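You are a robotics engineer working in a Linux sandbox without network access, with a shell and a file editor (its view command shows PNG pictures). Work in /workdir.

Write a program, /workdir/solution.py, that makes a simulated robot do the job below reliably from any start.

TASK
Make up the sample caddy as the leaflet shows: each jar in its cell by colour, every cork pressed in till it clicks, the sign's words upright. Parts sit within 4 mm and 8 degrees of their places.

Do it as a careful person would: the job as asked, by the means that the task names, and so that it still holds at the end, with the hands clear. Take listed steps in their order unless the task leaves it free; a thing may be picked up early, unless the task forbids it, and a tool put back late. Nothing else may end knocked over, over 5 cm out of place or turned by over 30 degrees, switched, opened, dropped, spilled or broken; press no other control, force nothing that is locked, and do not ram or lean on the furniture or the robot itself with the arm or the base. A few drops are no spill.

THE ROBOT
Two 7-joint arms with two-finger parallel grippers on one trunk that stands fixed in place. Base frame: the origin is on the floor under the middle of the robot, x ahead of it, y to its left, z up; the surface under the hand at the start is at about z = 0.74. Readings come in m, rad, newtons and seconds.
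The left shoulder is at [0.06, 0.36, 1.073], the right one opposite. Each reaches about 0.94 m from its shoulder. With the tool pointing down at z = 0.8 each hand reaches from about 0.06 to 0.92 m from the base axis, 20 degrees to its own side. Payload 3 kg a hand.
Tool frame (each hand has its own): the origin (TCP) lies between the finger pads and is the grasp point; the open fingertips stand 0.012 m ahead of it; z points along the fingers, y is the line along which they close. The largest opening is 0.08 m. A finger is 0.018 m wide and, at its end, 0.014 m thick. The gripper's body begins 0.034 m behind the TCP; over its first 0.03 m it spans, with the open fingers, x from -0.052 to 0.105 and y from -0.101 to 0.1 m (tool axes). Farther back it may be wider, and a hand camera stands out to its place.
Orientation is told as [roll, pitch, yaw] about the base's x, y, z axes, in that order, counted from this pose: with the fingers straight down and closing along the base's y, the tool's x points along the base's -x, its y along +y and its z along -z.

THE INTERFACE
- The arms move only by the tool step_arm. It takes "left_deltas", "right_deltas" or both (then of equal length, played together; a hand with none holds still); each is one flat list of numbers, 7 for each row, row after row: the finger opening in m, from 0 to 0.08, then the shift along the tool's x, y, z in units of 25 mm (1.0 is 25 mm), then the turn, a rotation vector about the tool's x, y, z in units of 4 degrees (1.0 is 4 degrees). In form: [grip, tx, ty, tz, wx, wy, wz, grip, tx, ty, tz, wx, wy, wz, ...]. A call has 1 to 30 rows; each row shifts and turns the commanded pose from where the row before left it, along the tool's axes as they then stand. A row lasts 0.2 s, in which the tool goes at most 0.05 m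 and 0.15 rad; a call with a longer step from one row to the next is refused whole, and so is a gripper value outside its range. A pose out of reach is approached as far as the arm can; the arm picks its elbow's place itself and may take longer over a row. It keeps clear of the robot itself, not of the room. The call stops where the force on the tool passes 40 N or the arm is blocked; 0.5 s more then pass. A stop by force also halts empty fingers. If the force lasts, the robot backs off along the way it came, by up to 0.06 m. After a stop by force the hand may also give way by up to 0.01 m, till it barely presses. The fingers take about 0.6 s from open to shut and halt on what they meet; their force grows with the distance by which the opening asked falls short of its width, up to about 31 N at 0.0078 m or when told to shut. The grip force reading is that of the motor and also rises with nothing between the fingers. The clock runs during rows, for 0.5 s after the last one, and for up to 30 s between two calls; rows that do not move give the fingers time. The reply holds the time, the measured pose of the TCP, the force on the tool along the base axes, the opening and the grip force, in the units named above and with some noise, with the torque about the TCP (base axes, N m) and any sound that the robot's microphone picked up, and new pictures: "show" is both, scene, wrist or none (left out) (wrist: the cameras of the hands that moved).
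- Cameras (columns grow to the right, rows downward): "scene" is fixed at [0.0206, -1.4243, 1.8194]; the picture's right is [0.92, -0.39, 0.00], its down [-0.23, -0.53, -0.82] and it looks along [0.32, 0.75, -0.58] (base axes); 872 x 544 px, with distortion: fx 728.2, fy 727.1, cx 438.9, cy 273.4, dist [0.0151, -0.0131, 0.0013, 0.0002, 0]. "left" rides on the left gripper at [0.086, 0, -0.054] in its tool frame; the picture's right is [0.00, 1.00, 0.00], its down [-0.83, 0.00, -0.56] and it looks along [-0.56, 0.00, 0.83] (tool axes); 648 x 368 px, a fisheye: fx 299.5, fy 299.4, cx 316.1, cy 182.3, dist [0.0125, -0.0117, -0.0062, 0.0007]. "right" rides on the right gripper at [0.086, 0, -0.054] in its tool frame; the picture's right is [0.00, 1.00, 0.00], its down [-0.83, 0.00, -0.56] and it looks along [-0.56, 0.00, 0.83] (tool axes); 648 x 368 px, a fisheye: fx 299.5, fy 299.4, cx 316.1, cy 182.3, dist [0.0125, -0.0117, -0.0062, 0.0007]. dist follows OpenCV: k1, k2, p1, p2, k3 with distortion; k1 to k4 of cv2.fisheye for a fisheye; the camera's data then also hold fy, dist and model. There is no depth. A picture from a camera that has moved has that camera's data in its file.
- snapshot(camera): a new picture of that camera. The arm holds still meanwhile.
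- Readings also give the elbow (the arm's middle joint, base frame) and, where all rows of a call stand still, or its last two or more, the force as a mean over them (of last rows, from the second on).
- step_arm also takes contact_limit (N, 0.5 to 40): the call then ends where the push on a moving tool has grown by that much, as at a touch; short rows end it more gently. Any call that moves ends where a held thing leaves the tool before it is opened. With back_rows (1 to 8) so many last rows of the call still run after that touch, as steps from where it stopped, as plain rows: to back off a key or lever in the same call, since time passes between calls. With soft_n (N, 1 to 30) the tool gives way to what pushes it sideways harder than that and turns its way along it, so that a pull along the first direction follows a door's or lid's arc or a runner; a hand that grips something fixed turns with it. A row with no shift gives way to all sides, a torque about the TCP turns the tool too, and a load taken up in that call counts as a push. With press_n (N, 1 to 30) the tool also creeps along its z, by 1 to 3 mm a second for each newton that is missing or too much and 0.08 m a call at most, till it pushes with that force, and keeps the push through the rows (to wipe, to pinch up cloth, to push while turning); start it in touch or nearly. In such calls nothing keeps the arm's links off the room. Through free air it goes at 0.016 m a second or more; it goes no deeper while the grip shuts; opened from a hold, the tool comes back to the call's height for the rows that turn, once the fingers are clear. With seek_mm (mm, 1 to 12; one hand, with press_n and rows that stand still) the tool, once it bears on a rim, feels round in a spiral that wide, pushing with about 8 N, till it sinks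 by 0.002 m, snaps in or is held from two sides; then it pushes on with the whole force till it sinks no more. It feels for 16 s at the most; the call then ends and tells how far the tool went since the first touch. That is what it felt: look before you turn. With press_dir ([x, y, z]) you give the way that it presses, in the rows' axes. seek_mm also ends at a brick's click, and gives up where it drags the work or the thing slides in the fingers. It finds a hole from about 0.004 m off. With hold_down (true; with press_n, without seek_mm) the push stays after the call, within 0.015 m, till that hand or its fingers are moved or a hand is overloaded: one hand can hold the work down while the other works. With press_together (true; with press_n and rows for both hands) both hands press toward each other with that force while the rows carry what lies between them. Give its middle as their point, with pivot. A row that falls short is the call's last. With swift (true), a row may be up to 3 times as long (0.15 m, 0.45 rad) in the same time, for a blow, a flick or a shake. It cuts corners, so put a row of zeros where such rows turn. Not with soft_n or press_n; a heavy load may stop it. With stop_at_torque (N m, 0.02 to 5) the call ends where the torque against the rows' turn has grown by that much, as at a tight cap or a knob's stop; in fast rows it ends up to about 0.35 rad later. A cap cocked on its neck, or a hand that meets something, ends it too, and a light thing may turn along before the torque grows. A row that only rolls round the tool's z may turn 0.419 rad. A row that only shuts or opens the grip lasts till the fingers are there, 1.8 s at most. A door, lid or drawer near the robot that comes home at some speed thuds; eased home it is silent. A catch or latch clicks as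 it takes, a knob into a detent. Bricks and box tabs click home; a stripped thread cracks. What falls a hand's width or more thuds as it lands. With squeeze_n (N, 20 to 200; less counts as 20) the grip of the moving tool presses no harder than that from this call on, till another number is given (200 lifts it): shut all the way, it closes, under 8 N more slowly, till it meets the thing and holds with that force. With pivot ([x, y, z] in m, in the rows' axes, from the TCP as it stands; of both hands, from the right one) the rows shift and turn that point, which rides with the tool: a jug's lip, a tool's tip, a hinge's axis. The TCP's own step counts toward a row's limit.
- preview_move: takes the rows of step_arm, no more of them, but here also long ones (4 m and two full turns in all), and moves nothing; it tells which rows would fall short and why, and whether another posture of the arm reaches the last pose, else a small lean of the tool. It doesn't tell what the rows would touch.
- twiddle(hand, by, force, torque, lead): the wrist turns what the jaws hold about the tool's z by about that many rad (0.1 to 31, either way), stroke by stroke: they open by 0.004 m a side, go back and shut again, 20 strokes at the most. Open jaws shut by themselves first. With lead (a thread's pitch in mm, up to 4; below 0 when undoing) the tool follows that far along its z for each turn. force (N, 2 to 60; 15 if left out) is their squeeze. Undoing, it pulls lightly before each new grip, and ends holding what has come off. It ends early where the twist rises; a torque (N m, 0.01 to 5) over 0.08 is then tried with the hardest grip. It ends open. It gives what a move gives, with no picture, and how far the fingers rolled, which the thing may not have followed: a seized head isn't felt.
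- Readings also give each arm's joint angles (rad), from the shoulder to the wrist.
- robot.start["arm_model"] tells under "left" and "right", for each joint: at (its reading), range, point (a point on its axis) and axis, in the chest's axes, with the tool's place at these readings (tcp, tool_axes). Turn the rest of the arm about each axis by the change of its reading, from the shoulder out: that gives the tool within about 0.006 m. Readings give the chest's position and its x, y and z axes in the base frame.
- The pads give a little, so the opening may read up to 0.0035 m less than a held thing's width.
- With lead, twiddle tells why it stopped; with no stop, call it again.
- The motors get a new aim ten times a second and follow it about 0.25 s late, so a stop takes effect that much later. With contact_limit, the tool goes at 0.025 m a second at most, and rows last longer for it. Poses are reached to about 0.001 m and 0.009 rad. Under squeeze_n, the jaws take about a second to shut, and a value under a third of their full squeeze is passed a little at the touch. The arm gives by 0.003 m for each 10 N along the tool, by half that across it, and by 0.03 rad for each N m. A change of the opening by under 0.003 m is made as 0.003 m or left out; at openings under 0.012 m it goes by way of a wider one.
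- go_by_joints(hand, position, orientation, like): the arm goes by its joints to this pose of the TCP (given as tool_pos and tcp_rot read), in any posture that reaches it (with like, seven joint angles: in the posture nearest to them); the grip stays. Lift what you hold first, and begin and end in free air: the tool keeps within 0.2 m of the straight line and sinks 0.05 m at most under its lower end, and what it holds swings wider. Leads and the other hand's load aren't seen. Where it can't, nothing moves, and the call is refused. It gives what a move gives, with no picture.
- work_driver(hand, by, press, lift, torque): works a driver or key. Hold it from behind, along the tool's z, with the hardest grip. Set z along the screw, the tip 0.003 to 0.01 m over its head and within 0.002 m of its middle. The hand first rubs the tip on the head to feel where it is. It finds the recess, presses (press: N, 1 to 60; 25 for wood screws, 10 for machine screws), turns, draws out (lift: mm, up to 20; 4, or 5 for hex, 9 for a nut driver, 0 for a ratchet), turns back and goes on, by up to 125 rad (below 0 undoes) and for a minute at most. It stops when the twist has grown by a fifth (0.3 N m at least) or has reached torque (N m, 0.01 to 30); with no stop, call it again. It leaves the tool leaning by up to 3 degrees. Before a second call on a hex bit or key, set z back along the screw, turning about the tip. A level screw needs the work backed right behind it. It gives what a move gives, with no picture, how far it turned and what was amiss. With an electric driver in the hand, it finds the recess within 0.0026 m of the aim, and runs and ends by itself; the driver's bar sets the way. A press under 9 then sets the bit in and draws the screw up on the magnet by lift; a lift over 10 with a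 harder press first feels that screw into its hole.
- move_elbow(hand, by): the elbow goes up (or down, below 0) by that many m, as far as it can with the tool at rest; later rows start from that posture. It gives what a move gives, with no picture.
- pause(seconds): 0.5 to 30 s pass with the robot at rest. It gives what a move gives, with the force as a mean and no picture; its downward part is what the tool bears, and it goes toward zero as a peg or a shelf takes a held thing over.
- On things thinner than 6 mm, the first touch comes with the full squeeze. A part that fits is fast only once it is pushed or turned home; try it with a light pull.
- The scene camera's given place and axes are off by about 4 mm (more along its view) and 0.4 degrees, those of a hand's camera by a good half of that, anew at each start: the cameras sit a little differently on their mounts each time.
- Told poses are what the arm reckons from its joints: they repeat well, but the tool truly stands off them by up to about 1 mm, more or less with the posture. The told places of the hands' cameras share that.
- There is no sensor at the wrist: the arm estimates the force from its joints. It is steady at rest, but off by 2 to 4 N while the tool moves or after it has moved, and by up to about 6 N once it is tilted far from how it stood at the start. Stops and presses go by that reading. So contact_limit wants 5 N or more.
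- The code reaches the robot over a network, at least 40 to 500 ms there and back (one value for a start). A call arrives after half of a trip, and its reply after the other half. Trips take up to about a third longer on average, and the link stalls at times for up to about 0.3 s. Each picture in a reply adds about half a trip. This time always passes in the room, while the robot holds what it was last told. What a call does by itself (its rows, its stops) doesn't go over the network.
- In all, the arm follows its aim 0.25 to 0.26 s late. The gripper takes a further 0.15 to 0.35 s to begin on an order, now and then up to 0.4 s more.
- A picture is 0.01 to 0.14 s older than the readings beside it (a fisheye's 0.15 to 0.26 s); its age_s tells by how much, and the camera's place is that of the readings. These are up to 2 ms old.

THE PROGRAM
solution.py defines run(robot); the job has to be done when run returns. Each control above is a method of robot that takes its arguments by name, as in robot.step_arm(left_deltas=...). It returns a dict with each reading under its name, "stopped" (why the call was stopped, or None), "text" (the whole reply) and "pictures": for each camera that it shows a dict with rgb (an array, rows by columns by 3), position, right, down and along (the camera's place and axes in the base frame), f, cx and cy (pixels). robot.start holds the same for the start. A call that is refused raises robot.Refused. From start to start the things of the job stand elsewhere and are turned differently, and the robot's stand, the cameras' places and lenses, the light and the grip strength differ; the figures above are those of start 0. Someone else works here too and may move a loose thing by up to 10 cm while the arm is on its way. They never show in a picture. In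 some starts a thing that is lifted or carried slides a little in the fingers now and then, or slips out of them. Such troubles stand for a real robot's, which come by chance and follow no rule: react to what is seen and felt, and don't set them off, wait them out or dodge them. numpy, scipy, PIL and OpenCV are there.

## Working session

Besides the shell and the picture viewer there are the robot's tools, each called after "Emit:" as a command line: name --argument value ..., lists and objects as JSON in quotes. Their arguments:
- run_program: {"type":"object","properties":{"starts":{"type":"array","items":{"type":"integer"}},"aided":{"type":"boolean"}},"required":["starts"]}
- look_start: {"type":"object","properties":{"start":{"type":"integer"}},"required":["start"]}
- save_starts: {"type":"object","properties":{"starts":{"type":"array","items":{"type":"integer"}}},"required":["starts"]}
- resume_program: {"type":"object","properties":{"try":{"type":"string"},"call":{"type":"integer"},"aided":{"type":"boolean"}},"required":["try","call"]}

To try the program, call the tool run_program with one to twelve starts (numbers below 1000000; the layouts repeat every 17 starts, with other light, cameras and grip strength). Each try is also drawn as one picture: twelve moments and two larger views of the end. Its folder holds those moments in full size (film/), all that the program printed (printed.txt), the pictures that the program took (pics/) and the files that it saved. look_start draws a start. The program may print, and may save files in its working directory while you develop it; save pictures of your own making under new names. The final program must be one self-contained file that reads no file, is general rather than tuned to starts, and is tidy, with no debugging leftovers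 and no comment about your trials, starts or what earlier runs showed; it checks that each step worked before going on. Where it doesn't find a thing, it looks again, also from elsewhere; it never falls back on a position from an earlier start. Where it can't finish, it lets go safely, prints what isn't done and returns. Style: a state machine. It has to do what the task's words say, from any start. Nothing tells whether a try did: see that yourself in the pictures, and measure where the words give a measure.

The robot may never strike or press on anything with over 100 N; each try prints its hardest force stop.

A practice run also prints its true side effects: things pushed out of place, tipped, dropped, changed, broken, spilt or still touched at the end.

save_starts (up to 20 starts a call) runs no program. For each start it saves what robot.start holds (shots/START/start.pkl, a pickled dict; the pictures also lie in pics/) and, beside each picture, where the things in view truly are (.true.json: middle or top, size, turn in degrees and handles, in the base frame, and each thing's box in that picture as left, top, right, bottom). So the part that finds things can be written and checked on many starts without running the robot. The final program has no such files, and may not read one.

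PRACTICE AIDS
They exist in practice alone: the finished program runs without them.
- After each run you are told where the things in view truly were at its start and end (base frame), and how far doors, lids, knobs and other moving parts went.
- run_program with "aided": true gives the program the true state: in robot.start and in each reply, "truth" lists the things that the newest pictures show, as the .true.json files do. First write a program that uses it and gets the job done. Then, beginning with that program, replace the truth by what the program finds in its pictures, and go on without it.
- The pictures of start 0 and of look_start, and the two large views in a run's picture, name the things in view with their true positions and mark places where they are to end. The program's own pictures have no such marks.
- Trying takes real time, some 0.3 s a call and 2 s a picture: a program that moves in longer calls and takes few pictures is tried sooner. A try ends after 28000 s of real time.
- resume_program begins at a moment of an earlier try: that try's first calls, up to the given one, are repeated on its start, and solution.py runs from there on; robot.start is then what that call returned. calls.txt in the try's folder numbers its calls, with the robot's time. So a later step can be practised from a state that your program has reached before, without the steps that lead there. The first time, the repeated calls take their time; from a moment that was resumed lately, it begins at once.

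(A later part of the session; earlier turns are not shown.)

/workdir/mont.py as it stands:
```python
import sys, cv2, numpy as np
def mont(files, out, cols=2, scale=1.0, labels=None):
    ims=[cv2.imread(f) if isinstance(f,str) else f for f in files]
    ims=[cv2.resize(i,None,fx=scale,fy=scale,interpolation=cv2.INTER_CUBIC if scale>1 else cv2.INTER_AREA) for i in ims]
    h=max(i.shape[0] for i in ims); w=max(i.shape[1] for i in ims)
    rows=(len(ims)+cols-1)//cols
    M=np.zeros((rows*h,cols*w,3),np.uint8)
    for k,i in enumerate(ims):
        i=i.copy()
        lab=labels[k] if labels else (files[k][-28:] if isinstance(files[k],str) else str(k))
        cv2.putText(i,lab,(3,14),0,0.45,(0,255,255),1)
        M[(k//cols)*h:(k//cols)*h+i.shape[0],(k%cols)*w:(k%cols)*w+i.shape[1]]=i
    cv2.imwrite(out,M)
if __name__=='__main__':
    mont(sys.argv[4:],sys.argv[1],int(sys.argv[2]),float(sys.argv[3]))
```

View /workdir/v/a.png

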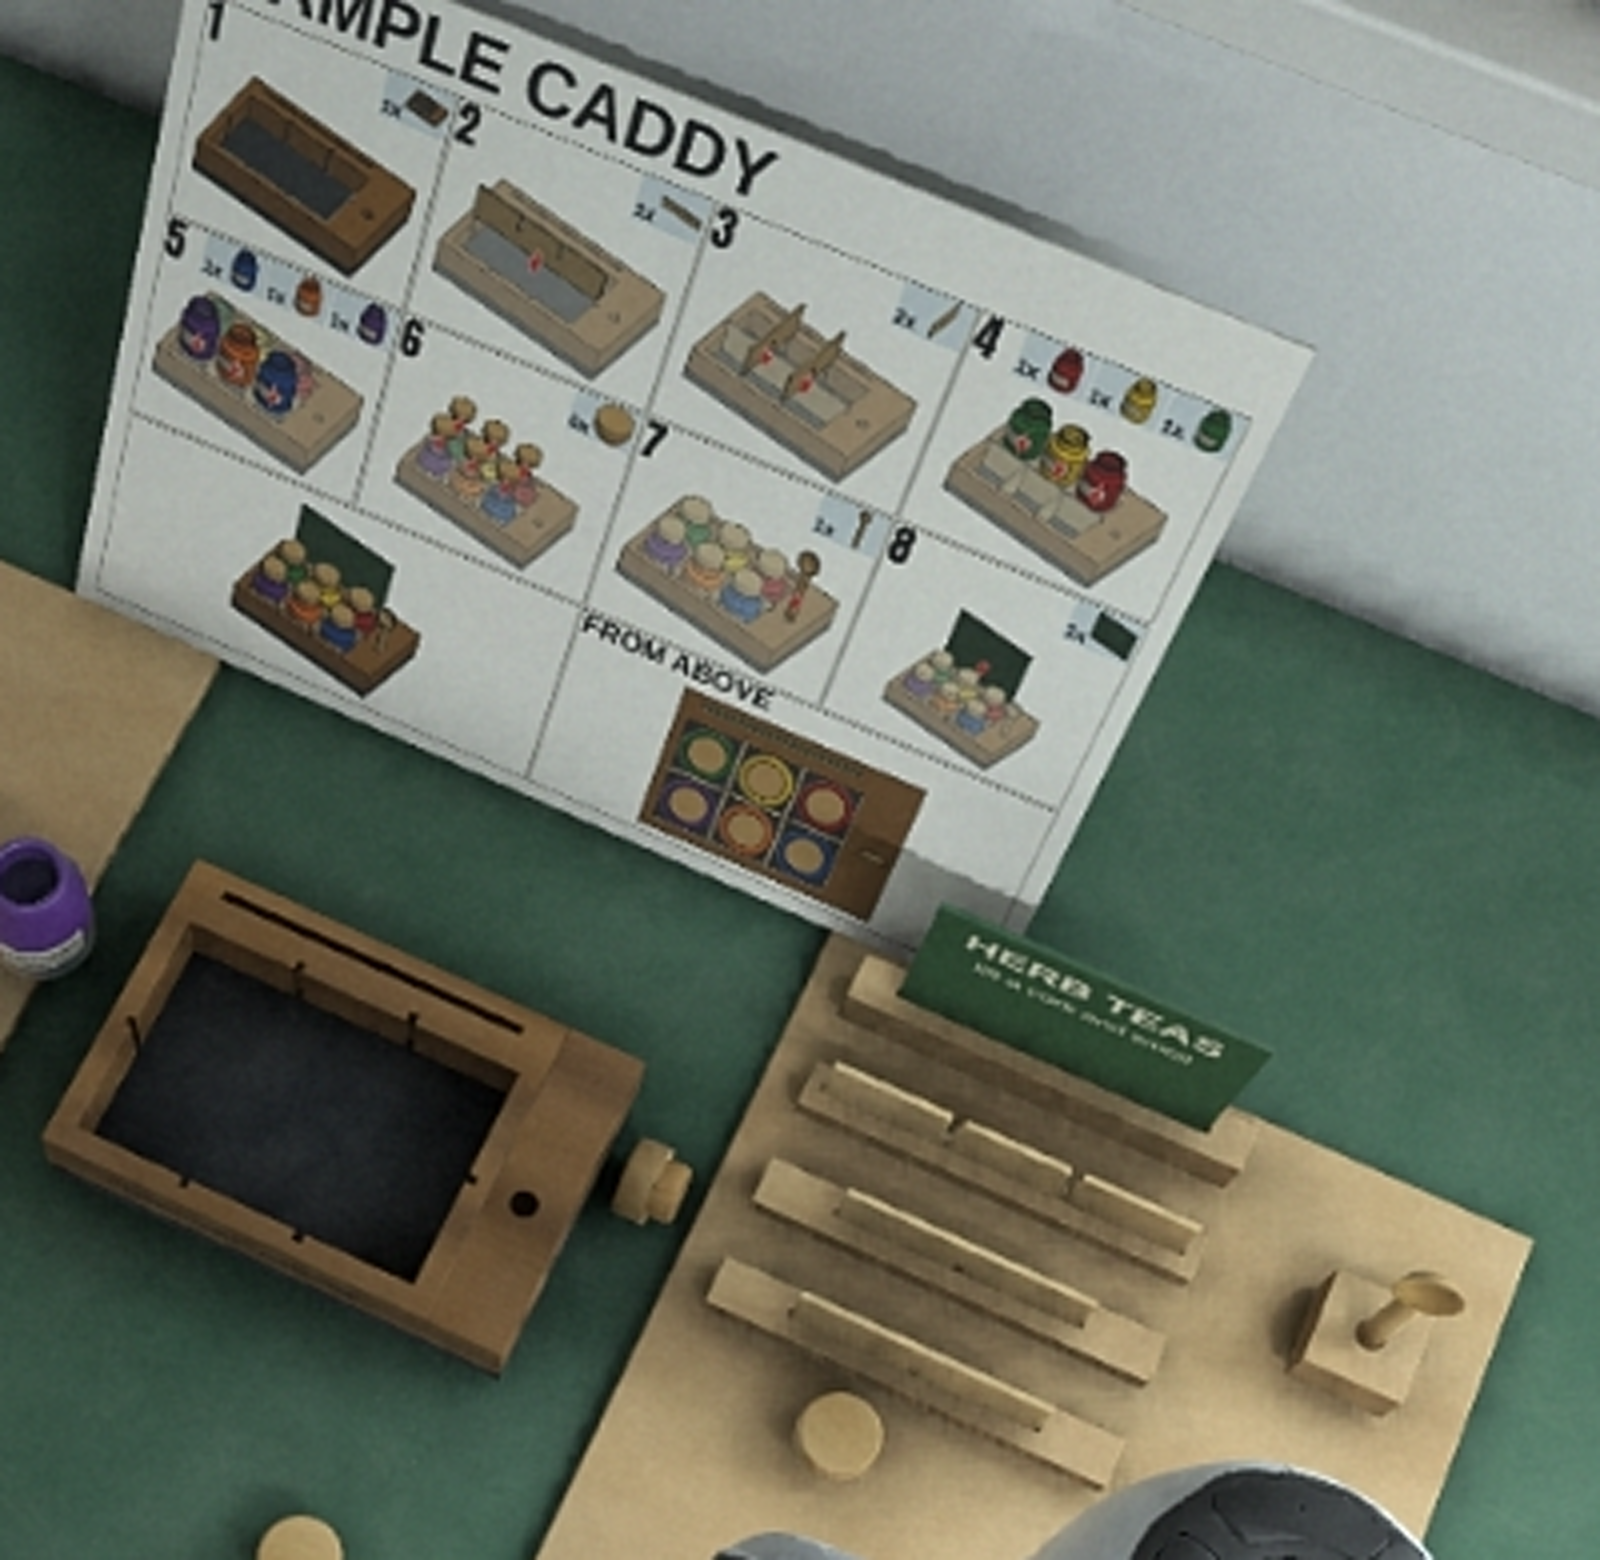

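View /workdir/runs/002_start15/pics/000_scene.png

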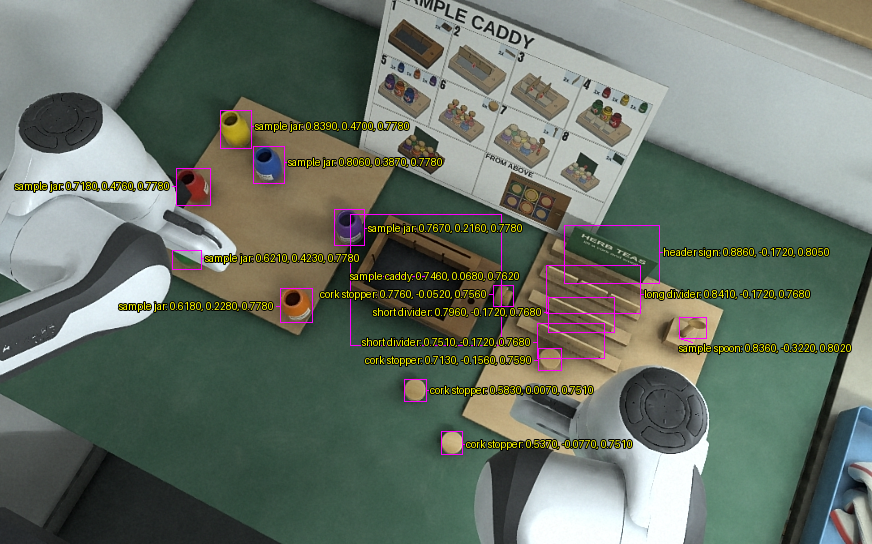

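```bash
cd /workdir; ls -R runs; python3 - <<'EOF'
import pickle
for i in range(17):
    s=pickle.load(open(f'shots/{i}/start.pkl','rb'))
    for c in ['left','right','scene']:
        p=s['pictures'][c]
        print(i,c,p['rgb'].shape,p['f'],p['fy'],p['cx'],p['cy'],p['dist'],p['model'],p['position'], p['along'])
EOF
```

```text
runs:
002_start15

runs/002_start15:
pics

runs/002_start15/pics:
000_left.json
000_left.png
000_right.json
000_right.png
000_scene.json
000_scene.png
0 left (368, 648, 3) 299.5 299.4 316.1 182.3 [ 0.0125 -0.0117 -0.0062  0.0007] fisheye [0.3936 0.07   1.0621] [ 0.5626  0.001  -0.8268]
0 right (368, 648, 3) 299.5 299.4 316.1 182.3 [ 0.0125 -0.0117 -0.0062  0.0007] fisheye [ 0.3848 -0.3569  1.1256] [ 0.5633  0.0015 -0.8263]
0 scene (544, 872, 3) 728.2 727.1 438.9 273.4 [ 0.0151 -0.0131  0.0013  0.0002  0.    ] radial [ 0.0206 -1.4243  1.8194] [ 0.3216  0.7491 -0.5792]
1 left (368, 648, 3) 299.5 299.4 316.1 182.3 [ 0.0125 -0.0117 -0.0062  0.0007] fisheye [0.309  0.4072 1.1536] [ 0.5605  0.0012 -0.8281]
1 right (368, 648, 3) 299.5 299.4 316.1 182.3 [ 0.0125 -0.0117 -0.0062  0.0007] fisheye [ 0.3966 -0.05    1.0854] [ 0.5619  0.0015 -0.8272]
1 scene (544, 872, 3) 652.9 651.9 438.9 273.4 [ 0.0151 -0.0131  0.0013  0.0002  0.    ] radial [0.371  0.2872 1.8568] [ 0.236  -0.1084 -0.9657]
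2 left (368, 648, 3) 299.5 299.4 316.1 182.3 [ 0.0125 -0.0117 -0.0062  0.0007] fisheye [0.5315 0.3013 1.1197] [ 5.625e-01  1.000e-04 -8.268e-01]
2 right (368, 648, 3) 299.5 299.4 316.1 182.3 [ 0.0125 -0.0117 -0.0062  0.0007] fisheye [ 0.5121 -0.194   1.1304] [ 0.5609 -0.0016 -0.8279]
2 scene (544, 872, 3) 728.2 727.1 438.9 273.4 [ 0.0151 -0.0131  0.0013  0.0002  0.    ] radial [ 0.1034 -0.8076  1.0957] [ 0.5165  0.8146 -0.264 ]
3 left (368, 648, 3) 299.5 299.4 316.1 182.3 [ 0.0125 -0.0117 -0.0062  0.0007] fisheye [0.3966 0.2737 1.049 ] [ 0.5616  0.0012 -0.8274]
3 right (368, 648, 3) 299.5 299.4 316.1 182.3 [ 0.0125 -0.0117 -0.0062  0.0007] fisheye [ 0.4293 -0.1134  1.1191] [ 0.5617  0.0014 -0.8274]
3 scene (544, 872, 3) 724.5 723.5 438.9 273.4 [ 0.0151 -0.0131  0.0013  0.0002  0.    ] radial [ 0.3607 -0.769   1.4688] [ 0.3203  0.7226 -0.6126]
4 left (368, 648, 3) 299.5 299.4 316.1 182.3 [ 0.0125 -0.0117 -0.0062  0.0007] fisheye [0.4067 0.2372 1.0552] [ 5.642e-01  7.000e-04 -8.257e-01]
4 right (368, 648, 3) 299.5 299.4 316.1 182.3 [ 0.0125 -0.0117 -0.0062  0.0007] fisheye [ 0.5448 -0.1825  1.1042] [ 0.5616  0.0017 -0.8274]
4 scene (544, 872, 3) 728.2 727.1 438.9 273.4 [ 0.0151 -0.0131  0.0013  0.0002  0.    ] radial [ 0.0575 -0.8342  1.1917] [ 0.5742  0.745  -0.3395]
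5 left (368, 648, 3) 299.5 299.4 316.1 182.3 [ 0.0125 -0.0117 -0.0062  0.0007] fisheye [0.4085 0.1582 1.1   ] [ 0.5626 -0.0012 -0.8267]
5 right (368, 648, 3) 299.5 299.4 316.1 182.3 [ 0.0125 -0.0117 -0.0062  0.0007] fisheye [ 0.4268 -0.8322  1.0468] [ 0.5617 -0.0016 -0.8273]
5 scene (544, 872, 3) 728.2 727.1 438.9 273.4 [ 0.0151 -0.0131  0.0013  0.0002  0.    ] radial [ 0.3037 -0.0285  1.9946] [ 0.2583  0.0412 -0.9652]
6 left (368, 648, 3) 299.5 299.4 316.1 182.3 [ 0.0125 -0.0117 -0.0062  0.0007] fisheye [0.4483 0.2094 1.1214] [ 0.5606  0.0037 -0.8281]
6 right (368, 648, 3) 299.5 299.4 316.1 182.3 [ 0.0125 -0.0117 -0.0062  0.0007] fisheye [ 0.4573 -0.2771  1.0801] [ 0.5623  0.0032 -0.827 ]
6 scene (544, 872, 3) 728.2 727.1 438.9 273.4 [ 0.0151 -0.0131  0.0013  0.0002  0.    ] radial [0.2071 0.3135 2.2153] [ 0.3413 -0.1592 -0.9264]
7 left (368, 648, 3) 299.5 299.4 316.1 182.3 [ 0.0125 -0.0117 -0.0062  0.0007] fisheye [0.4018 0.1684 1.0751] [ 5.612e-01  2.000e-04 -8.277e-01]
7 right (368, 648, 3) 299.5 299.4 316.1 182.3 [ 0.0125 -0.0117 -0.0062  0.0007] fisheye [ 0.4563 -0.3496  1.0869] [ 5.608e-01 -1.000e-04 -8.279e-01]
7 scene (544, 872, 3) 686.0 685.0 438.9 273.4 [ 0.0151 -0.0131  0.0013  0.0002  0.    ] radial [ 0.4083 -0.8986  1.4469] [ 0.2374  0.761  -0.6037]
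8 left (368, 648, 3) 299.5 299.4 316.1 182.3 [ 0.0125 -0.0117 -0.0062  0.0007] fisheye [0.4764 0.321  1.149 ] [ 5.622e-01 -8.000e-04 -8.270e-01]
8 right (368, 648, 3) 299.5 299.4 316.1 182.3 [ 0.0125 -0.0117 -0.0062  0.0007] fisheye [ 0.5553 -0.1778  1.1522] [ 0.5613 -0.0015 -0.8276]
8 scene (544, 872, 3) 686.5 685.5 438.9 273.4 [ 0.0151 -0.0131  0.0013  0.0002  0.    ] radial [ 0.0947 -0.7271  1.2709] [ 0.5641  0.6975 -0.4419]
9 left (368, 648, 3) 299.5 299.4 316.1 182.3 [ 0.0125 -0.0117 -0.0062  0.0007] fisheye [0.4333 0.1825 1.0688] [ 0.5631  0.0011 -0.8264]
9 right (368, 648, 3) 299.5 299.4 316.1 182.3 [ 0.0125 -0.0117 -0.0062  0.0007] fisheye [ 0.4961 -0.3124  1.0572] [ 0.5631  0.0015 -0.8264]
9 scene (544, 872, 3) 728.2 727.1 438.9 273.4 [ 0.0151 -0.0131  0.0013  0.0002  0.    ] radial [-0.669  -1.4041  2.1379] [ 0.5746  0.5881 -0.5692]
10 left (368, 648, 3) 299.5 299.4 316.1 182.3 [ 0.0125 -0.0117 -0.0062  0.0007] fisheye [0.432  0.2224 1.0839] [ 5.628e-01 -4.000e-04 -8.266e-01]
10 right (368, 648, 3) 299.5 299.4 316.1 182.3 [ 0.0125 -0.0117 -0.0062  0.0007] fisheye [ 0.547  -0.2464  1.0902] [ 0.5624 -0.0011 -0.8269]
10 scene (544, 872, 3) 725.0 723.9 438.9 273.4 [ 0.0151 -0.0131  0.0013  0.0002  0.    ] radial [ 0.1644 -0.7944  1.1597] [ 0.5253  0.7837 -0.3314]
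11 left (368, 648, 3) 299.5 299.4 316.1 182.3 [ 0.0125 -0.0117 -0.0062  0.0007] fisheye [0.4569 0.2276 1.1405] [ 0.56    0.0013 -0.8285]
11 right (368, 648, 3) 299.5 299.4 316.1 182.3 [ 0.0125 -0.0117 -0.0062  0.0007] fisheye [ 0.4712 -0.2358  1.0625] [ 0.5604  0.0011 -0.8283]
11 scene (544, 872, 3) 728.2 727.1 438.9 273.4 [ 0.0151 -0.0131  0.0013  0.0002  0.    ] radial [-0.1309 -0.7853  2.3003] [ 0.4357  0.4299 -0.7908]
12 left (368, 648, 3) 299.5 299.4 316.1 182.3 [ 0.0125 -0.0117 -0.0062  0.0007] fisheye [0.3968 0.2384 1.1174] [ 0.5628  0.001  -0.8266]
12 right (368, 648, 3) 299.5 299.4 316.1 182.3 [ 0.0125 -0.0117 -0.0062  0.0007] fisheye [ 0.4366 -0.2249  1.0451] [ 5.624e-01  8.000e-04 -8.269e-01]
12 scene (544, 872, 3) 546.7 545.9 438.9 273.4 [ 0.0151 -0.0131  0.0013  0.0002  0.    ] radial [ 0.4174 -0.5558  1.71  ] [ 0.1897  0.5071 -0.8407]
13 left (368, 648, 3) 299.5 299.4 316.1 182.3 [ 0.0125 -0.0117 -0.0062  0.0007] fisheye [0.4508 0.249  1.1054] [ 5.619e-01 -5.000e-04 -8.273e-01]
13 right (368, 648, 3) 299.5 299.4 316.1 182.3 [ 0.0125 -0.0117 -0.0062  0.0007] fisheye [ 0.4578 -0.2185  1.0656] [ 0.5612 -0.0009 -0.8277]
13 scene (544, 872, 3) 728.2 727.1 438.9 273.4 [ 0.0151 -0.0131  0.0013  0.0002  0.    ] radial [ 0.1932 -0.6925  2.0097] [ 0.2988  0.5144 -0.8038]
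14 left (368, 648, 3) 299.5 299.4 316.1 182.3 [ 0.0125 -0.0117 -0.0062  0.0007] fisheye [0.4384 0.2847 1.1192] [ 0.5632  0.0016 -0.8263]
14 right (368, 648, 3) 299.5 299.4 316.1 182.3 [ 0.0125 -0.0117 -0.0062  0.0007] fisheye [ 0.5031 -0.1616  1.0919] [ 0.563   0.002  -0.8264]
14 scene (544, 872, 3) 525.9 525.2 438.9 273.4 [ 0.0151 -0.0131  0.0013  0.0002  0.    ] radial [0.3894 0.3196 1.8722] [ 0.1835 -0.1232 -0.9753]
15 left (368, 648, 3) 299.5 299.4 316.1 182.3 [ 0.0125 -0.0117 -0.0062  0.0007] fisheye [0.4965 0.3399 1.0569] [ 5.624e-01 -8.000e-04 -8.269e-01]
15 right (368, 648, 3) 299.5 299.4 316.1 182.3 [ 0.0125 -0.0117 -0.0062  0.0007] fisheye [ 0.4915 -0.2261  1.047 ] [ 5.625e-01  8.000e-04 -8.268e-01]
15 scene (544, 872, 3) 728.2 727.1 438.9 273.4 [ 0.0151 -0.0131  0.0013  0.0002  0.    ] radial [ 0.4216 -0.1002  1.8538] [ 0.2905  0.1417 -0.9463]
16 left (368, 648, 3) 299.5 299.4 316.1 182.3 [ 0.0125 -0.0117 -0.0062  0.0007] fisheye [0.4107 0.2673 1.155 ] [ 5.630e-01 -1.000e-04 -8.264e-01]
16 right (368, 648, 3) 299.5 299.4 316.1 182.3 [ 0.0125 -0.0117 -0.0062  0.0007] fisheye [ 0.4992 -0.1175  1.1316] [ 5.627e-01 -2.000e-04 -8.267e-01]
16 scene (544, 872, 3) 728.2 727.1 438.9 273.4 [ 0.0151 -0.0131  0.0013  0.0002  0.    ] radial [ 0.3588 -0.6805  1.9368] [ 0.2414  0.5187 -0.8202]
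```

```bash
mkdir -p /workdir/dev; cd /workdir/dev; cat > base.py <<'EOF'
import math
import numpy as np
import cv2
from scipy.spatial.transform import Rotation, Slerp

DOWN = np.diag([-1.0, 1.0, -1.0])
rad = math.radians

def unit(v):
    v = np.asarray(v, float)
    return v / np.linalg.norm(v)
def rot(v):
    return cv2.Rodrigues(np.asarray(v, float))[0]
def rotvec(R):
    return Rotation.from_matrix(R).as_rotvec()
def rz(a): return rot([0, 0, a])
def ry(a): return rot([0, a, 0])
def rx(a): return rot([a, 0, 0])
def from_rpy(r): return Rotation.from_euler('xyz', r).as_matrix() @ DOWN
def to_rpy(R): return Rotation.from_matrix(R @ DOWN.T).as_euler('xyz')

class Kin:
    def __init__(s, m, chest):
        s.at = np.array(m['at']); s.rng = np.array(m['range'])
        s.pt = np.array(m['point']) + chest
        s.ax = np.array([unit(a) for a in m['axis']])
        s.tcp = np.array(m['tcp']) + chest
        s.R = np.array(m['tool_axes']).T
        u,_,vt=np.linalg.svd(s.R); s.R=u@vt
    def fk(s, q):
        R = np.eye(3); t = np.zeros(3); P = np.empty((7,3)); A = np.empty((7,3))
        for i in range(7):
            P[i] = R @ s.pt[i] + t; A[i] = R @ s.ax[i]
            Ri = rot(s.ax[i] * (q[i] - s.at[i]))
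            t = t + R @ (s.pt[i] - Ri @ s.pt[i]); R = R @ Ri
        return R @ s.tcp + t, R @ s.R, P, A
    def ik(s, p, R, q0, n=80):
        q = np.array(q0, float)
        for _ in range(n):
            pp, RR, P, A = s.fk(q)
            e = np.r_[p - pp, 0.3 * cv2.Rodrigues(R @ RR.T)[0].ravel()]
            if np.linalg.norm(e) < 1e-4: break
            J = np.vstack([np.cross(A, pp - P).T, 0.3 * A.T])
            dq = J.T @ np.linalg.solve(J @ J.T + 1e-4 * np.eye(6), e)
            dq *= min(1, 0.3 / np.abs(dq).max())
            q = np.clip(q + dq, s.rng[:, 0] + 0.03, s.rng[:, 1] - 0.03)
        return q, np.linalg.norm(e)

class Bot:
    def __init__(s, robot):
        s.r = robot; s.last = robot.start
        s.grip = {h: 0.08 for h in ('left', 'right')}
    def pose(s, h):
        return np.array(s.last[h + '_tool_pos']), from_rpy(s.last[h + '_tcp_rot'])
    def rows(s, h, way, v=0.04, w=0.12):
        p, R = s.pose(h); out = []
        for (p1, R1) in way:
            p1 = np.asarray(p1, float)
            rv = rotvec(R.T @ R1)
            n = max(1, math.ceil(np.linalg.norm(p1 - p) / v), math.ceil(np.linalg.norm(rv) / w))
            d = (p1 - p) / n
            for k in range(n):
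                out.append([s.grip[h], *(R.T @ d / 0.025), *(rv / n / rad(4))])
                R = R @ rot(rv / n)
            p = p1
        return out
    def step(s, h, rows, **kw):
        show = kw.pop('show', None)
        for i in range(0, len(rows), 30):
            k = dict(kw)
            if show and i + 30 >= len(rows): k['show'] = show
            s.last = s.r.step_arm(**{h + '_deltas': [float(x) for r in rows[i:i + 30] for x in r]}, **k)
            if s.last['stopped']:
                print('STOPPED', s.last['stopped']); break
        return s.last
    def go(s, h, p, R, v=0.04, w=0.12, **kw):
        r = s.step(h, s.rows(h, [(p, R)], v, w), **kw)
        pp, RR = s.pose(h)
        print(h, 'go', np.round(p, 4), 'err', np.round((pp - p) * 1000, 1), np.round(np.degrees(rotvec(RR @ R.T)), 2), 'F', r[h + '_ft_force'], 'w', r[h + '_gripper_width'], 't', r['time_s'])
        return r
    def hand(s, h, g, n=1, **kw):
        s.grip[h] = g
        r = s.step(h, [[g, 0, 0, 0, 0, 0, 0]] * n, **kw)
        print(h, 'grip', g, '->', r[h + '_gripper_width'], r[h + '_grip_force'], r[h + '_ft_force'], 't', r['time_s'])
        return r
    def snap(s, c):
        return s.r.snapshot(camera=c)
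EOF
cat > p1.py <<'EOF'
import pickle, os, sys, time
def run(robot):
    print(os.getcwd(), os.listdir('.'), os.path.exists('/workdir/dev'), os.cpu_count())
    b = Bot(robot)
    print(robot.start.get('truth'))
    T = lambda yaw=0, tilt=0: ry(-rad(tilt)) @ rz(rad(yaw)) @ DOWN
    r = b.go('right', [0.6, -0.3, 0.98], T()); print(r['text']); print(r.keys())
    r = b.snap('right'); print(r['text']); print(r.keys())
    # leaflet
    b.go('left', [0.74, 0.2, 0.98], T(0, 25)); b.snap('left')
    b.go('left', [0.82, 0.14, 0.95], T(0, 30)); b.snap('left')
    b.go('left', [0.82, 0.04, 0.93], T(0, 32)); b.snap('left')
    b.go('left', [0.80, 0.04, 0.86], T(0, 32)); b.snap('left')
    b.go('left', [0.74, 0.07, 0.86], T(0, 0)); b.snap('left')
    b.go('left', [0.70, 0.07, 0.82], T(0, 0)); b.snap('left')
    b.go('left', [0.72, 0.07, 0.88], T(0, 0))
    b.go('left', [0.72, 0.04, 0.85], T(-90, 0)); b.snap('left')
    b.go('left', [0.66, 0.07, 0.86], T(-170, 25)); b.snap('left')
    b.go('left', [0.66, 0.2, 0.92], T(-90, 0))
    b.go('left', [0.62, 0.23, 0.84], T(0, 0)); b.snap('left')
    b.go('left', [0.55, 0.23, 0.80], T(0, 30)); b.snap('left')
    b.go('left', [0.55, 0.3, 1.0], T(0, 0))
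    b.go('right', [0.74, -0.17, 0.84], T(0, 0)); b.snap('right')
    b.go('right', [0.68, -0.17, 0.81], T(0, 25)); b.snap('right')
    b.go('right', [0.80, -0.17, 0.86], T(0, 15)); b.snap('right')
    b.go('right', [0.76, -0.32, 0.86], T(0, 15)); b.snap('right')
    b.go('right', [0.76, -0.32, 0.93], T(0, 15))
    b.go('right', [0.80, -0.24, 0.91], T(90, 0)); b.snap('right')
    r = robot.preview_move(right_deltas=[float(x) for r in b.rows('right', [([0.886, -0.19, 0.87], T(90, 0))], 1, 3) for x in r]); print(r['text'])
    r = robot.preview_move(right_deltas=[float(x) for r in b.rows('right', [([0.841, -0.172, 0.79], T(90, 0))], 1, 3) for x in r]); print(r['text']); print(r)
    b.go('right', [0.6, -0.3, 1.0], T())
EOF
cat base.py p1.py > ../solution.py
```

```text
(no output)
```

Emit:
run_program --starts '[15]' --aided true

```text
start 15: the program ran to its end; ended at 49 s after 39 calls; force stops 0; side effects: none; picture: runs/003_start15/film.png
truly, at the start (base frame, m): sample caddy middle [0.746, 0.068, 0.762], turned -90.0 degrees; long divider middle [0.841, -0.172, 0.768], turned -90.0 degrees; short divider middle [0.796, -0.172, 0.768], turned -90.0 degrees; short divider middle [0.751, -0.172, 0.768], turned -90.0 degrees; sample jar middle [0.621, 0.423, 0.778], turned -155.0 degrees; sample jar middle [0.839, 0.47, 0.778], turned 104.0 degrees; sample jar middle [0.718, 0.476, 0.778], turned 52.0 degrees; sample jar middle [0.767, 0.216, 0.778], turned -52.0 degrees; sample jar middle [0.618, 0.228, 0.778], turned -40.0 degrees; sample jar middle [0.806, 0.387, 0.778], turned -91.0 degrees; sample spoon middle [0.836, -0.322, 0.802], turned -90.0 degrees; header sign middle [0.886, -0.172, 0.805], turned -90.0 degrees; cork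 stopper middle [0.776, -0.052, 0.756], turned -172.0 degrees; cork stopper middle [0.713, -0.156, 0.759], turned -113.0 degrees; cork stopper middle [0.583, 0.007, 0.751], turned -78.0 degrees; cork stopper middle [0.537, -0.077, 0.751], turned -80.0 degrees
truly, at the end (base frame, m): sample caddy middle [0.746, 0.068, 0.762], turned -90.0 degrees; long divider middle [0.841, -0.172, 0.768], turned -90.0 degrees; short divider middle [0.796, -0.172, 0.768], turned -90.0 degrees; short divider middle [0.751, -0.172, 0.768], turned -90.0 degrees; sample jar middle [0.621, 0.423, 0.778], turned -155.0 degrees; sample jar middle [0.839, 0.47, 0.778], turned 104.0 degrees; sample jar middle [0.718, 0.476, 0.778], turned 52.0 degrees; sample jar middle [0.767, 0.216, 0.778], turned -52.0 degrees; sample jar middle [0.618, 0.228, 0.778], turned -40.0 degrees; sample jar middle [0.806, 0.387, 0.778], turned -91.0 degrees; sample spoon middle [0.836, -0.322, 0.802], turned -90.0 degrees; header sign middle [0.886, -0.172, 0.805], turned -90.0 degrees; cork stopper middle [0.776, -0.052, 0.756], turned -172.0 degrees; cork stopper middle [0.713, -0.156, 0.759], turned -113.0 degrees; cork stopper middle [0.583, 0.007, 0.751], turned -78.0 degrees; cork stopper middle [0.537, -0.077, 0.751], turned -80.0 degrees
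 None, 'text': 'every row is in reach', 'every row is in reach': '', 'truth': [{'name': 'sample caddy', 'centre': [0.746, 0.068, 0.762], 'size': [0.196, 0.13, 0.044], 'yaw': -90.0, 'tilt': 0, 'foot_top_z': [0.74, 0.784]}, {'name': 'long divider', 'centre': [0.841, -0.172, 0.768], 'size': [0.151, 0.003, 0.04], 'yaw': -90.0, 'tilt': 0, 'foot_top_z': [0.748, 0.788]}, {'name': 'short divider', 'centre': [0.796, -0.172, 0.768], 'size': [0.102, 0.003, 0.04], 'yaw': -90.0, 'tilt': 0, 'foot_top_z': [0.748, 0.788]}, {'name': 'short divider', 'centre': [0.751, -0.172, 0.768], 'size': [0.102, 0.003, 0.04], 'yaw': -90.0, 'tilt': 0, 'foot_top_z': [0.748, 0.788]}, {'name': 'sample jar', 'centre': [0.621, 0.423, 0.778], 'size': [0.043, 0.043, 0.06], 'yaw': -155.0, 'tilt': 0, 'foot_top_z': [0.748, 0.808]}, {'name': 'sample jar', 'centre': [0.839, 0.47, 0.778], 'size': [0.043, 0.043, 0.06], 'yaw': 104.0, 'tilt': 0, 'foot_top_z': [0.748, 0.808]}, {'name': 'sample jar', 'centre': [0.718, 0.476, 0.778], 'size': [0.043, 0.043, 0.06], 'yaw': 52.0, 'tilt': 0, 'foot_top_z': [0.748, 0.808]}, {'name': 'sample jar', 'centre': [0.767, 0.216, 0.778], 'size': [0.043, 0.043, 0.06], 'yaw': -52.0, 'tilt': 0, 'foot_top_z': [0.748, 0.808]}, {'name': 'sample jar', 'centre': [0.618, 0.228, 0.778], 'size': [0.043, 0.043, 0.06], 'yaw': -40.0, 'tilt': 0, 'foot_top_z': [0.748, 0.808]}, {'name': 'sample jar', 'centre': [0.806, 0.387, 0.778], 'size': [0.043, 0.043, 0.06], 'yaw': -91.0, 'tilt': 0, 'foot_top_z': [0.748, 0.808]}, {'name': 'sample spoon', 'centre': [0.836, -0.322, 0.802], 'size': [0.025, 0.01, 0.109], 'yaw': -90.0, 'tilt': 0, 'foot_top_z': [0.748, 0.857]}, {'name': 'header sign', 'centre': [0.886, -0.172, 0.805], 'size': [0.13, 0.003, 0.115], 'yaw': -90.0, 'tilt': 0, 'foot_top_z': [0.748, 0.863]}, {'name':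 'cork stopper', 'centre': [0.776, -0.052, 0.756], 'size': [0.032, 0.032, 0.023], 'yaw': -172.0, 'tilt': 94, 'foot_top_z': [0.733, 0.778]}, {'name': 'cork stopper', 'centre': [0.713, -0.156, 0.759], 'size': [0.032, 0.032, 0.023], 'yaw': -113.0, 'tilt': 0, 'foot_top_z': [0.748, 0.771]}, {'name': 'cork stopper', 'centre': [0.583, 0.007, 0.751], 'size': [0.032, 0.032, 0.023], 'yaw': -78.0, 'tilt': 0, 'foot_top_z': [0.74, 0.763]}, {'name': 'cork stopper', 'centre': [0.537, -0.077, 0.751], 'size': [0.032, 0.032, 0.023], 'yaw': -80.0, 'tilt': 0, 'foot_top_z': [0.74, 0.763]}], 'pictures': {}}
right go [ 0.6 -0.3  1. ] err [-0.4  0.3 -0.9] [-0.   -0.52 -0.29] F [1.7, -0.1, 1.2] w 0.08 t 48.9
```

```bash
cd /workdir; R=runs/003_start15; ls $R $R/pics; cut -c1-400 $R/printed.txt; head -20 $R/calls.txt | cut -c1-200
```

```text
runs/003_start15:
calls.txt
film
film.png
pics
printed.txt
solution.py

runs/003_start15/pics:
000_left.json
000_left.png
000_right.json
000_right.png
000_scene.json
000_scene.png
002_right.json
002_right.png
004_left.json
004_left.png
007_left.json
007_left.png
009_left.json
009_left.png
011_left.json
011_left.png
014_left.json
014_left.png
016_left.json
016_left.png
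020_left.json
020_left.png
022_left.json
022_left.png
026_left.json
026_left.png
029_left.json
029_left.png
032_right.json
032_right.png
035_right.json
035_right.png
037_right.json
037_right.png
039_right.json
039_right.png
043_right.json
043_right.png
/workdir/runs/003_start15 ['.link', 'solution.py', 'printed.txt', 'pics'] True 2
[{'name': 'sample caddy', 'centre': [0.746, 0.068, 0.762], 'size': [0.196, 0.13, 0.044], 'yaw': -90.0, 'tilt': 0, 'foot_top_z': [0.74, 0.784]}, {'name': 'long divider', 'centre': [0.841, -0.172, 0.768], 'size': [0.151, 0.003, 0.04], 'yaw': -90.0, 'tilt': 0, 'foot_top_z': [0.748, 0.788]}, {'name': 'short divider', 'centre': [0.796, -0.172, 0.768], 'size': [0.102, 0.003, 0.04], 'yaw': -90.0, 'tilt':
right go [ 0.6  -0.3   0.98] err [-0.1  0.1  0. ] [0.17 0.11 0.11] F [0.2, 1.3, 1.4] w 0.08 t 1.0
time_s: 1.0
left_tool_pos: [0.5811, 0.3398, 1.0023]
left_tcp_rot: [0.0, 0.0, -0.001]
left_ft_force: [-0.2, 0.0, 0.0]
left_moment: [0.02, 0.09, 0.02]
left_gripper_width: 0.08
left_grip_force: 0.0
left_joint angles: [0.045, 0.005, -0.005, 2.251, -0.002, 0.885, 0.038]
left_elbow: [0.1438, 0.3571, 1.3891]
right_tool_pos: [0.5999, -0.2999, 0.98]
right_tcp_rot: [0.003, 0.002, 0.002]
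right_ft_force: [0.2, 1.3, 1.4]
right_moment: [-0.08, 0.16, 0.01]
right_gripper_width: 0.08
right_grip_force: 0.0
right_joint angles: [0.091, 0.098, 0.019, 2.196, 0.002, 0.848, 0.106]
right_elbow: [0.1721, -0.3478, 1.3789]
right joints allow a turn about the tool's z of: [1.92, -3.665]
chest position: [0.0001, 0.0001, 1.073]
chest axes: [[1.0, 0.0, 0.0001], [0.0, 1.0, -0.0002], [-0.0001, 0.0002, 1.0]]
dict_keys(['stopped', 'text', 'time_s', 'left_tool_pos', 'left_tcp_rot', 'left_ft_force', 'left_moment', 'left_gripper_width', 'left_grip_force', 'left_joint angles', 'left_elbow', 'right_tool_pos', 'right_tcp_rot', 'right_ft_force', 'right_moment', 'right_gripper_width', 'right_grip_force', 'right_joint angles', 'right_elbow', "right joints allow a turn about the tool's z of", 'chest position', '
taken
dict_keys(['stopped', 'text', 'taken', 'truth', 'pictures'])
left go [0.74 0.2  0.98] err [ 0.2  0.9 -0.1] [-0.    0.02  0.11] F [-0.7, -0.8, -0.2] w 0.08 t 3.8
left go [0.82 0.14 0.95] err [-0.6 -1.  -0.2] [ 0.15  0.21 -0.03] F [1.1, -1.1, 1.4] w 0.08 t 5.3
left go [0.82 0.04 0.93] err [ 0.4  0.1 -0.3] [-0.19 -0.2   0.11] F [0.3, -1.9, 0.0] w 0.08 t 7.0
left go [0.8  0.04 0.86] err [ 0.3 -0.1  1.4] [-0.15 -0.2  -0.26] F [-0.1, -1.0, -0.1] w 0.08 t 8.2
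left go [0.74 0.07 0.86] err [ 0.5 -0.4  0.1] [ 0.4  -0.11  0.  ] F [-0.7, -0.7, 0.1] w 0.08 t 10.9
left go [0.7  0.07 0.82] err [-0.3 -0.1  0.3] [-0.29  0.11  0.  ] F [1.4, 0.4, 0.2] w 0.08 t 12.1
left go [0.72 0.07 0.88] err [-0.3  0.3  0.2] [ 0.11  0.17 -0.  ] F [-0.2, -1.2, -1.3] w 0.08 t 13.6
left go [0.72 0.04 0.85] err [ 0.3 -0.1 -1.4] [ 0.11 -0.11 -0.01] F [0.3, -0.4, -0.8] w 0.08 t 17.0
left go [0.66 0.07 0.86] err [0.3 0.1 0. ] [-0.3   0.13 -0.21] F [0.0, -2.0, -0.4] w 0.08 t 20.5
left go [0.66 0.2  0.92] err [-1.3 -0.7  0.3] [0.17 0.11 0.22] F [-1.0, -0.8, -0.3] w 0.08 t 23.9
left go [0.62 0.23 0.84] err [ 0.6  0.9 -0.2] [-0.17 -0.11 -0.  ] F [0.2, -0.4, 0.3] w 0.08 t 27.4
left go [0.55 0.23 0.8 ] err [-0.3 -0.9  1.2] [-0.25  0.09 -0.26] F [0.2, -1.2, 0.3] w 0.08 t 29.3
left go [0.55 0.3  1.  ] err [-1.7 -0.7  0.4] [ 0.4  -0.29  0.12] F [-0.6, -0.7, -0.2] w 0.08 t 31.5
right go [ 0.74 -0.17  0.84] err [ 0.5 -1.1  0.5] [0.   0.11 0.  ] F [1.3, 0.6, 1.5] w 0.08 t 33.4
right go [ 0.68 -0.17  0.81] err [ 0.4  0.6 -1. ] [ 0.21 -0.1  -0.19] F [1.7, -0.1, 1.5] w 0.08 t 35.2
right go [ 0.8  -0.17  0.86] err [-0.4  0.3  0. ] [-0.17  0.1   0.07] F [-0.6, 0.6, 1.2] w 0.08 t 36.8
right go [ 0.76 -0.32  0.86] err [0.6 0.4 0.2] [-0.22 -0.18 -0.06] F [1.6, -0.2, 1.7] w 0.08 t 39.2
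right go [ 0.76 -0.32  0.93] err [-0.4 -1.   0.2] [ 0.28  0.1  -0.04] F [0.9, 1.1, 3.1] w 0.08 t 41.3
right go [ 0.8  -0.24  0.91] err [ 0.   0.  -0.6] [-0.11  0.11  0.01] F [1.0, -0.3, 2.6] w 0.08 t 44.9
right hand would fall short: row 1 (row 1: the arm is stretched; short by 0.041 m and 0.0 rad; no clear posture reaches the last pose from here)
every row is in reach
{'stopped': None, 'text': 'every row is in reach', 'every row is in reach': '', 'truth': [{'name': 'sample caddy', 'centre': [0.746, 0.068, 0.762], 'size': [0.196, 0.13, 0.044], 'yaw': -90.0, 'tilt': 0, 'foot_top_z': [0.74, 0.784]}, {'name': 'long divider', 'centre': [0.841, -0.172, 0.768], 'size': [0.151, 0.003, 0.04], 'yaw': -90.0, 'tilt': 0, 'foot_top_z': [0.748, 0.788]}, {'name': 'short divide
right go [ 0.6 -0.3  1. ] err [-0.4  0.3 -0.9] [-0.   -0.52 -0.29] F [1.7, -0.1, 1.2] w 0.08 t 48.9
1 1.0 s step_arm
2 1.2 s snapshot
3 3.8 s step_arm
4 4.0 s snapshot
5 5.3 s step_arm
6 5.5 s snapshot
7 7.0 s step_arm
8 7.1 s snapshot
9 8.2 s step_arm
10 8.4 s snapshot
11 10.9 s step_arm
12 11.0 s snapshot
13 12.1 s step_arm
14 12.3 s snapshot
15 13.6 s step_arm
16 17.0 s step_arm
17 17.2 s snapshot
18 20.5 s step_arm
19 20.6 s snapshot
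20 23.9 s step_arm
```

```bash
cd /workdir; python3 - <<'EOF'
import cv2
from mont import mont
R='runs/003_start15/pics/'
def L(n): return cv2.rotate(cv2.imread(R+n+'.png'),cv2.ROTATE_180)
n=['004_left','007_left','009_left','011_left','014_left','016_left']
mont([L(k) for k in n],'v/a.png',2,1.5,n)
n=['020_left','022_left','026_left','029_left','032_right','035_right','037_right','039_right']
mont([L(k) for k in n],'v/b.png',2,1.5,n)
EOF
```

```text
(no output)
```

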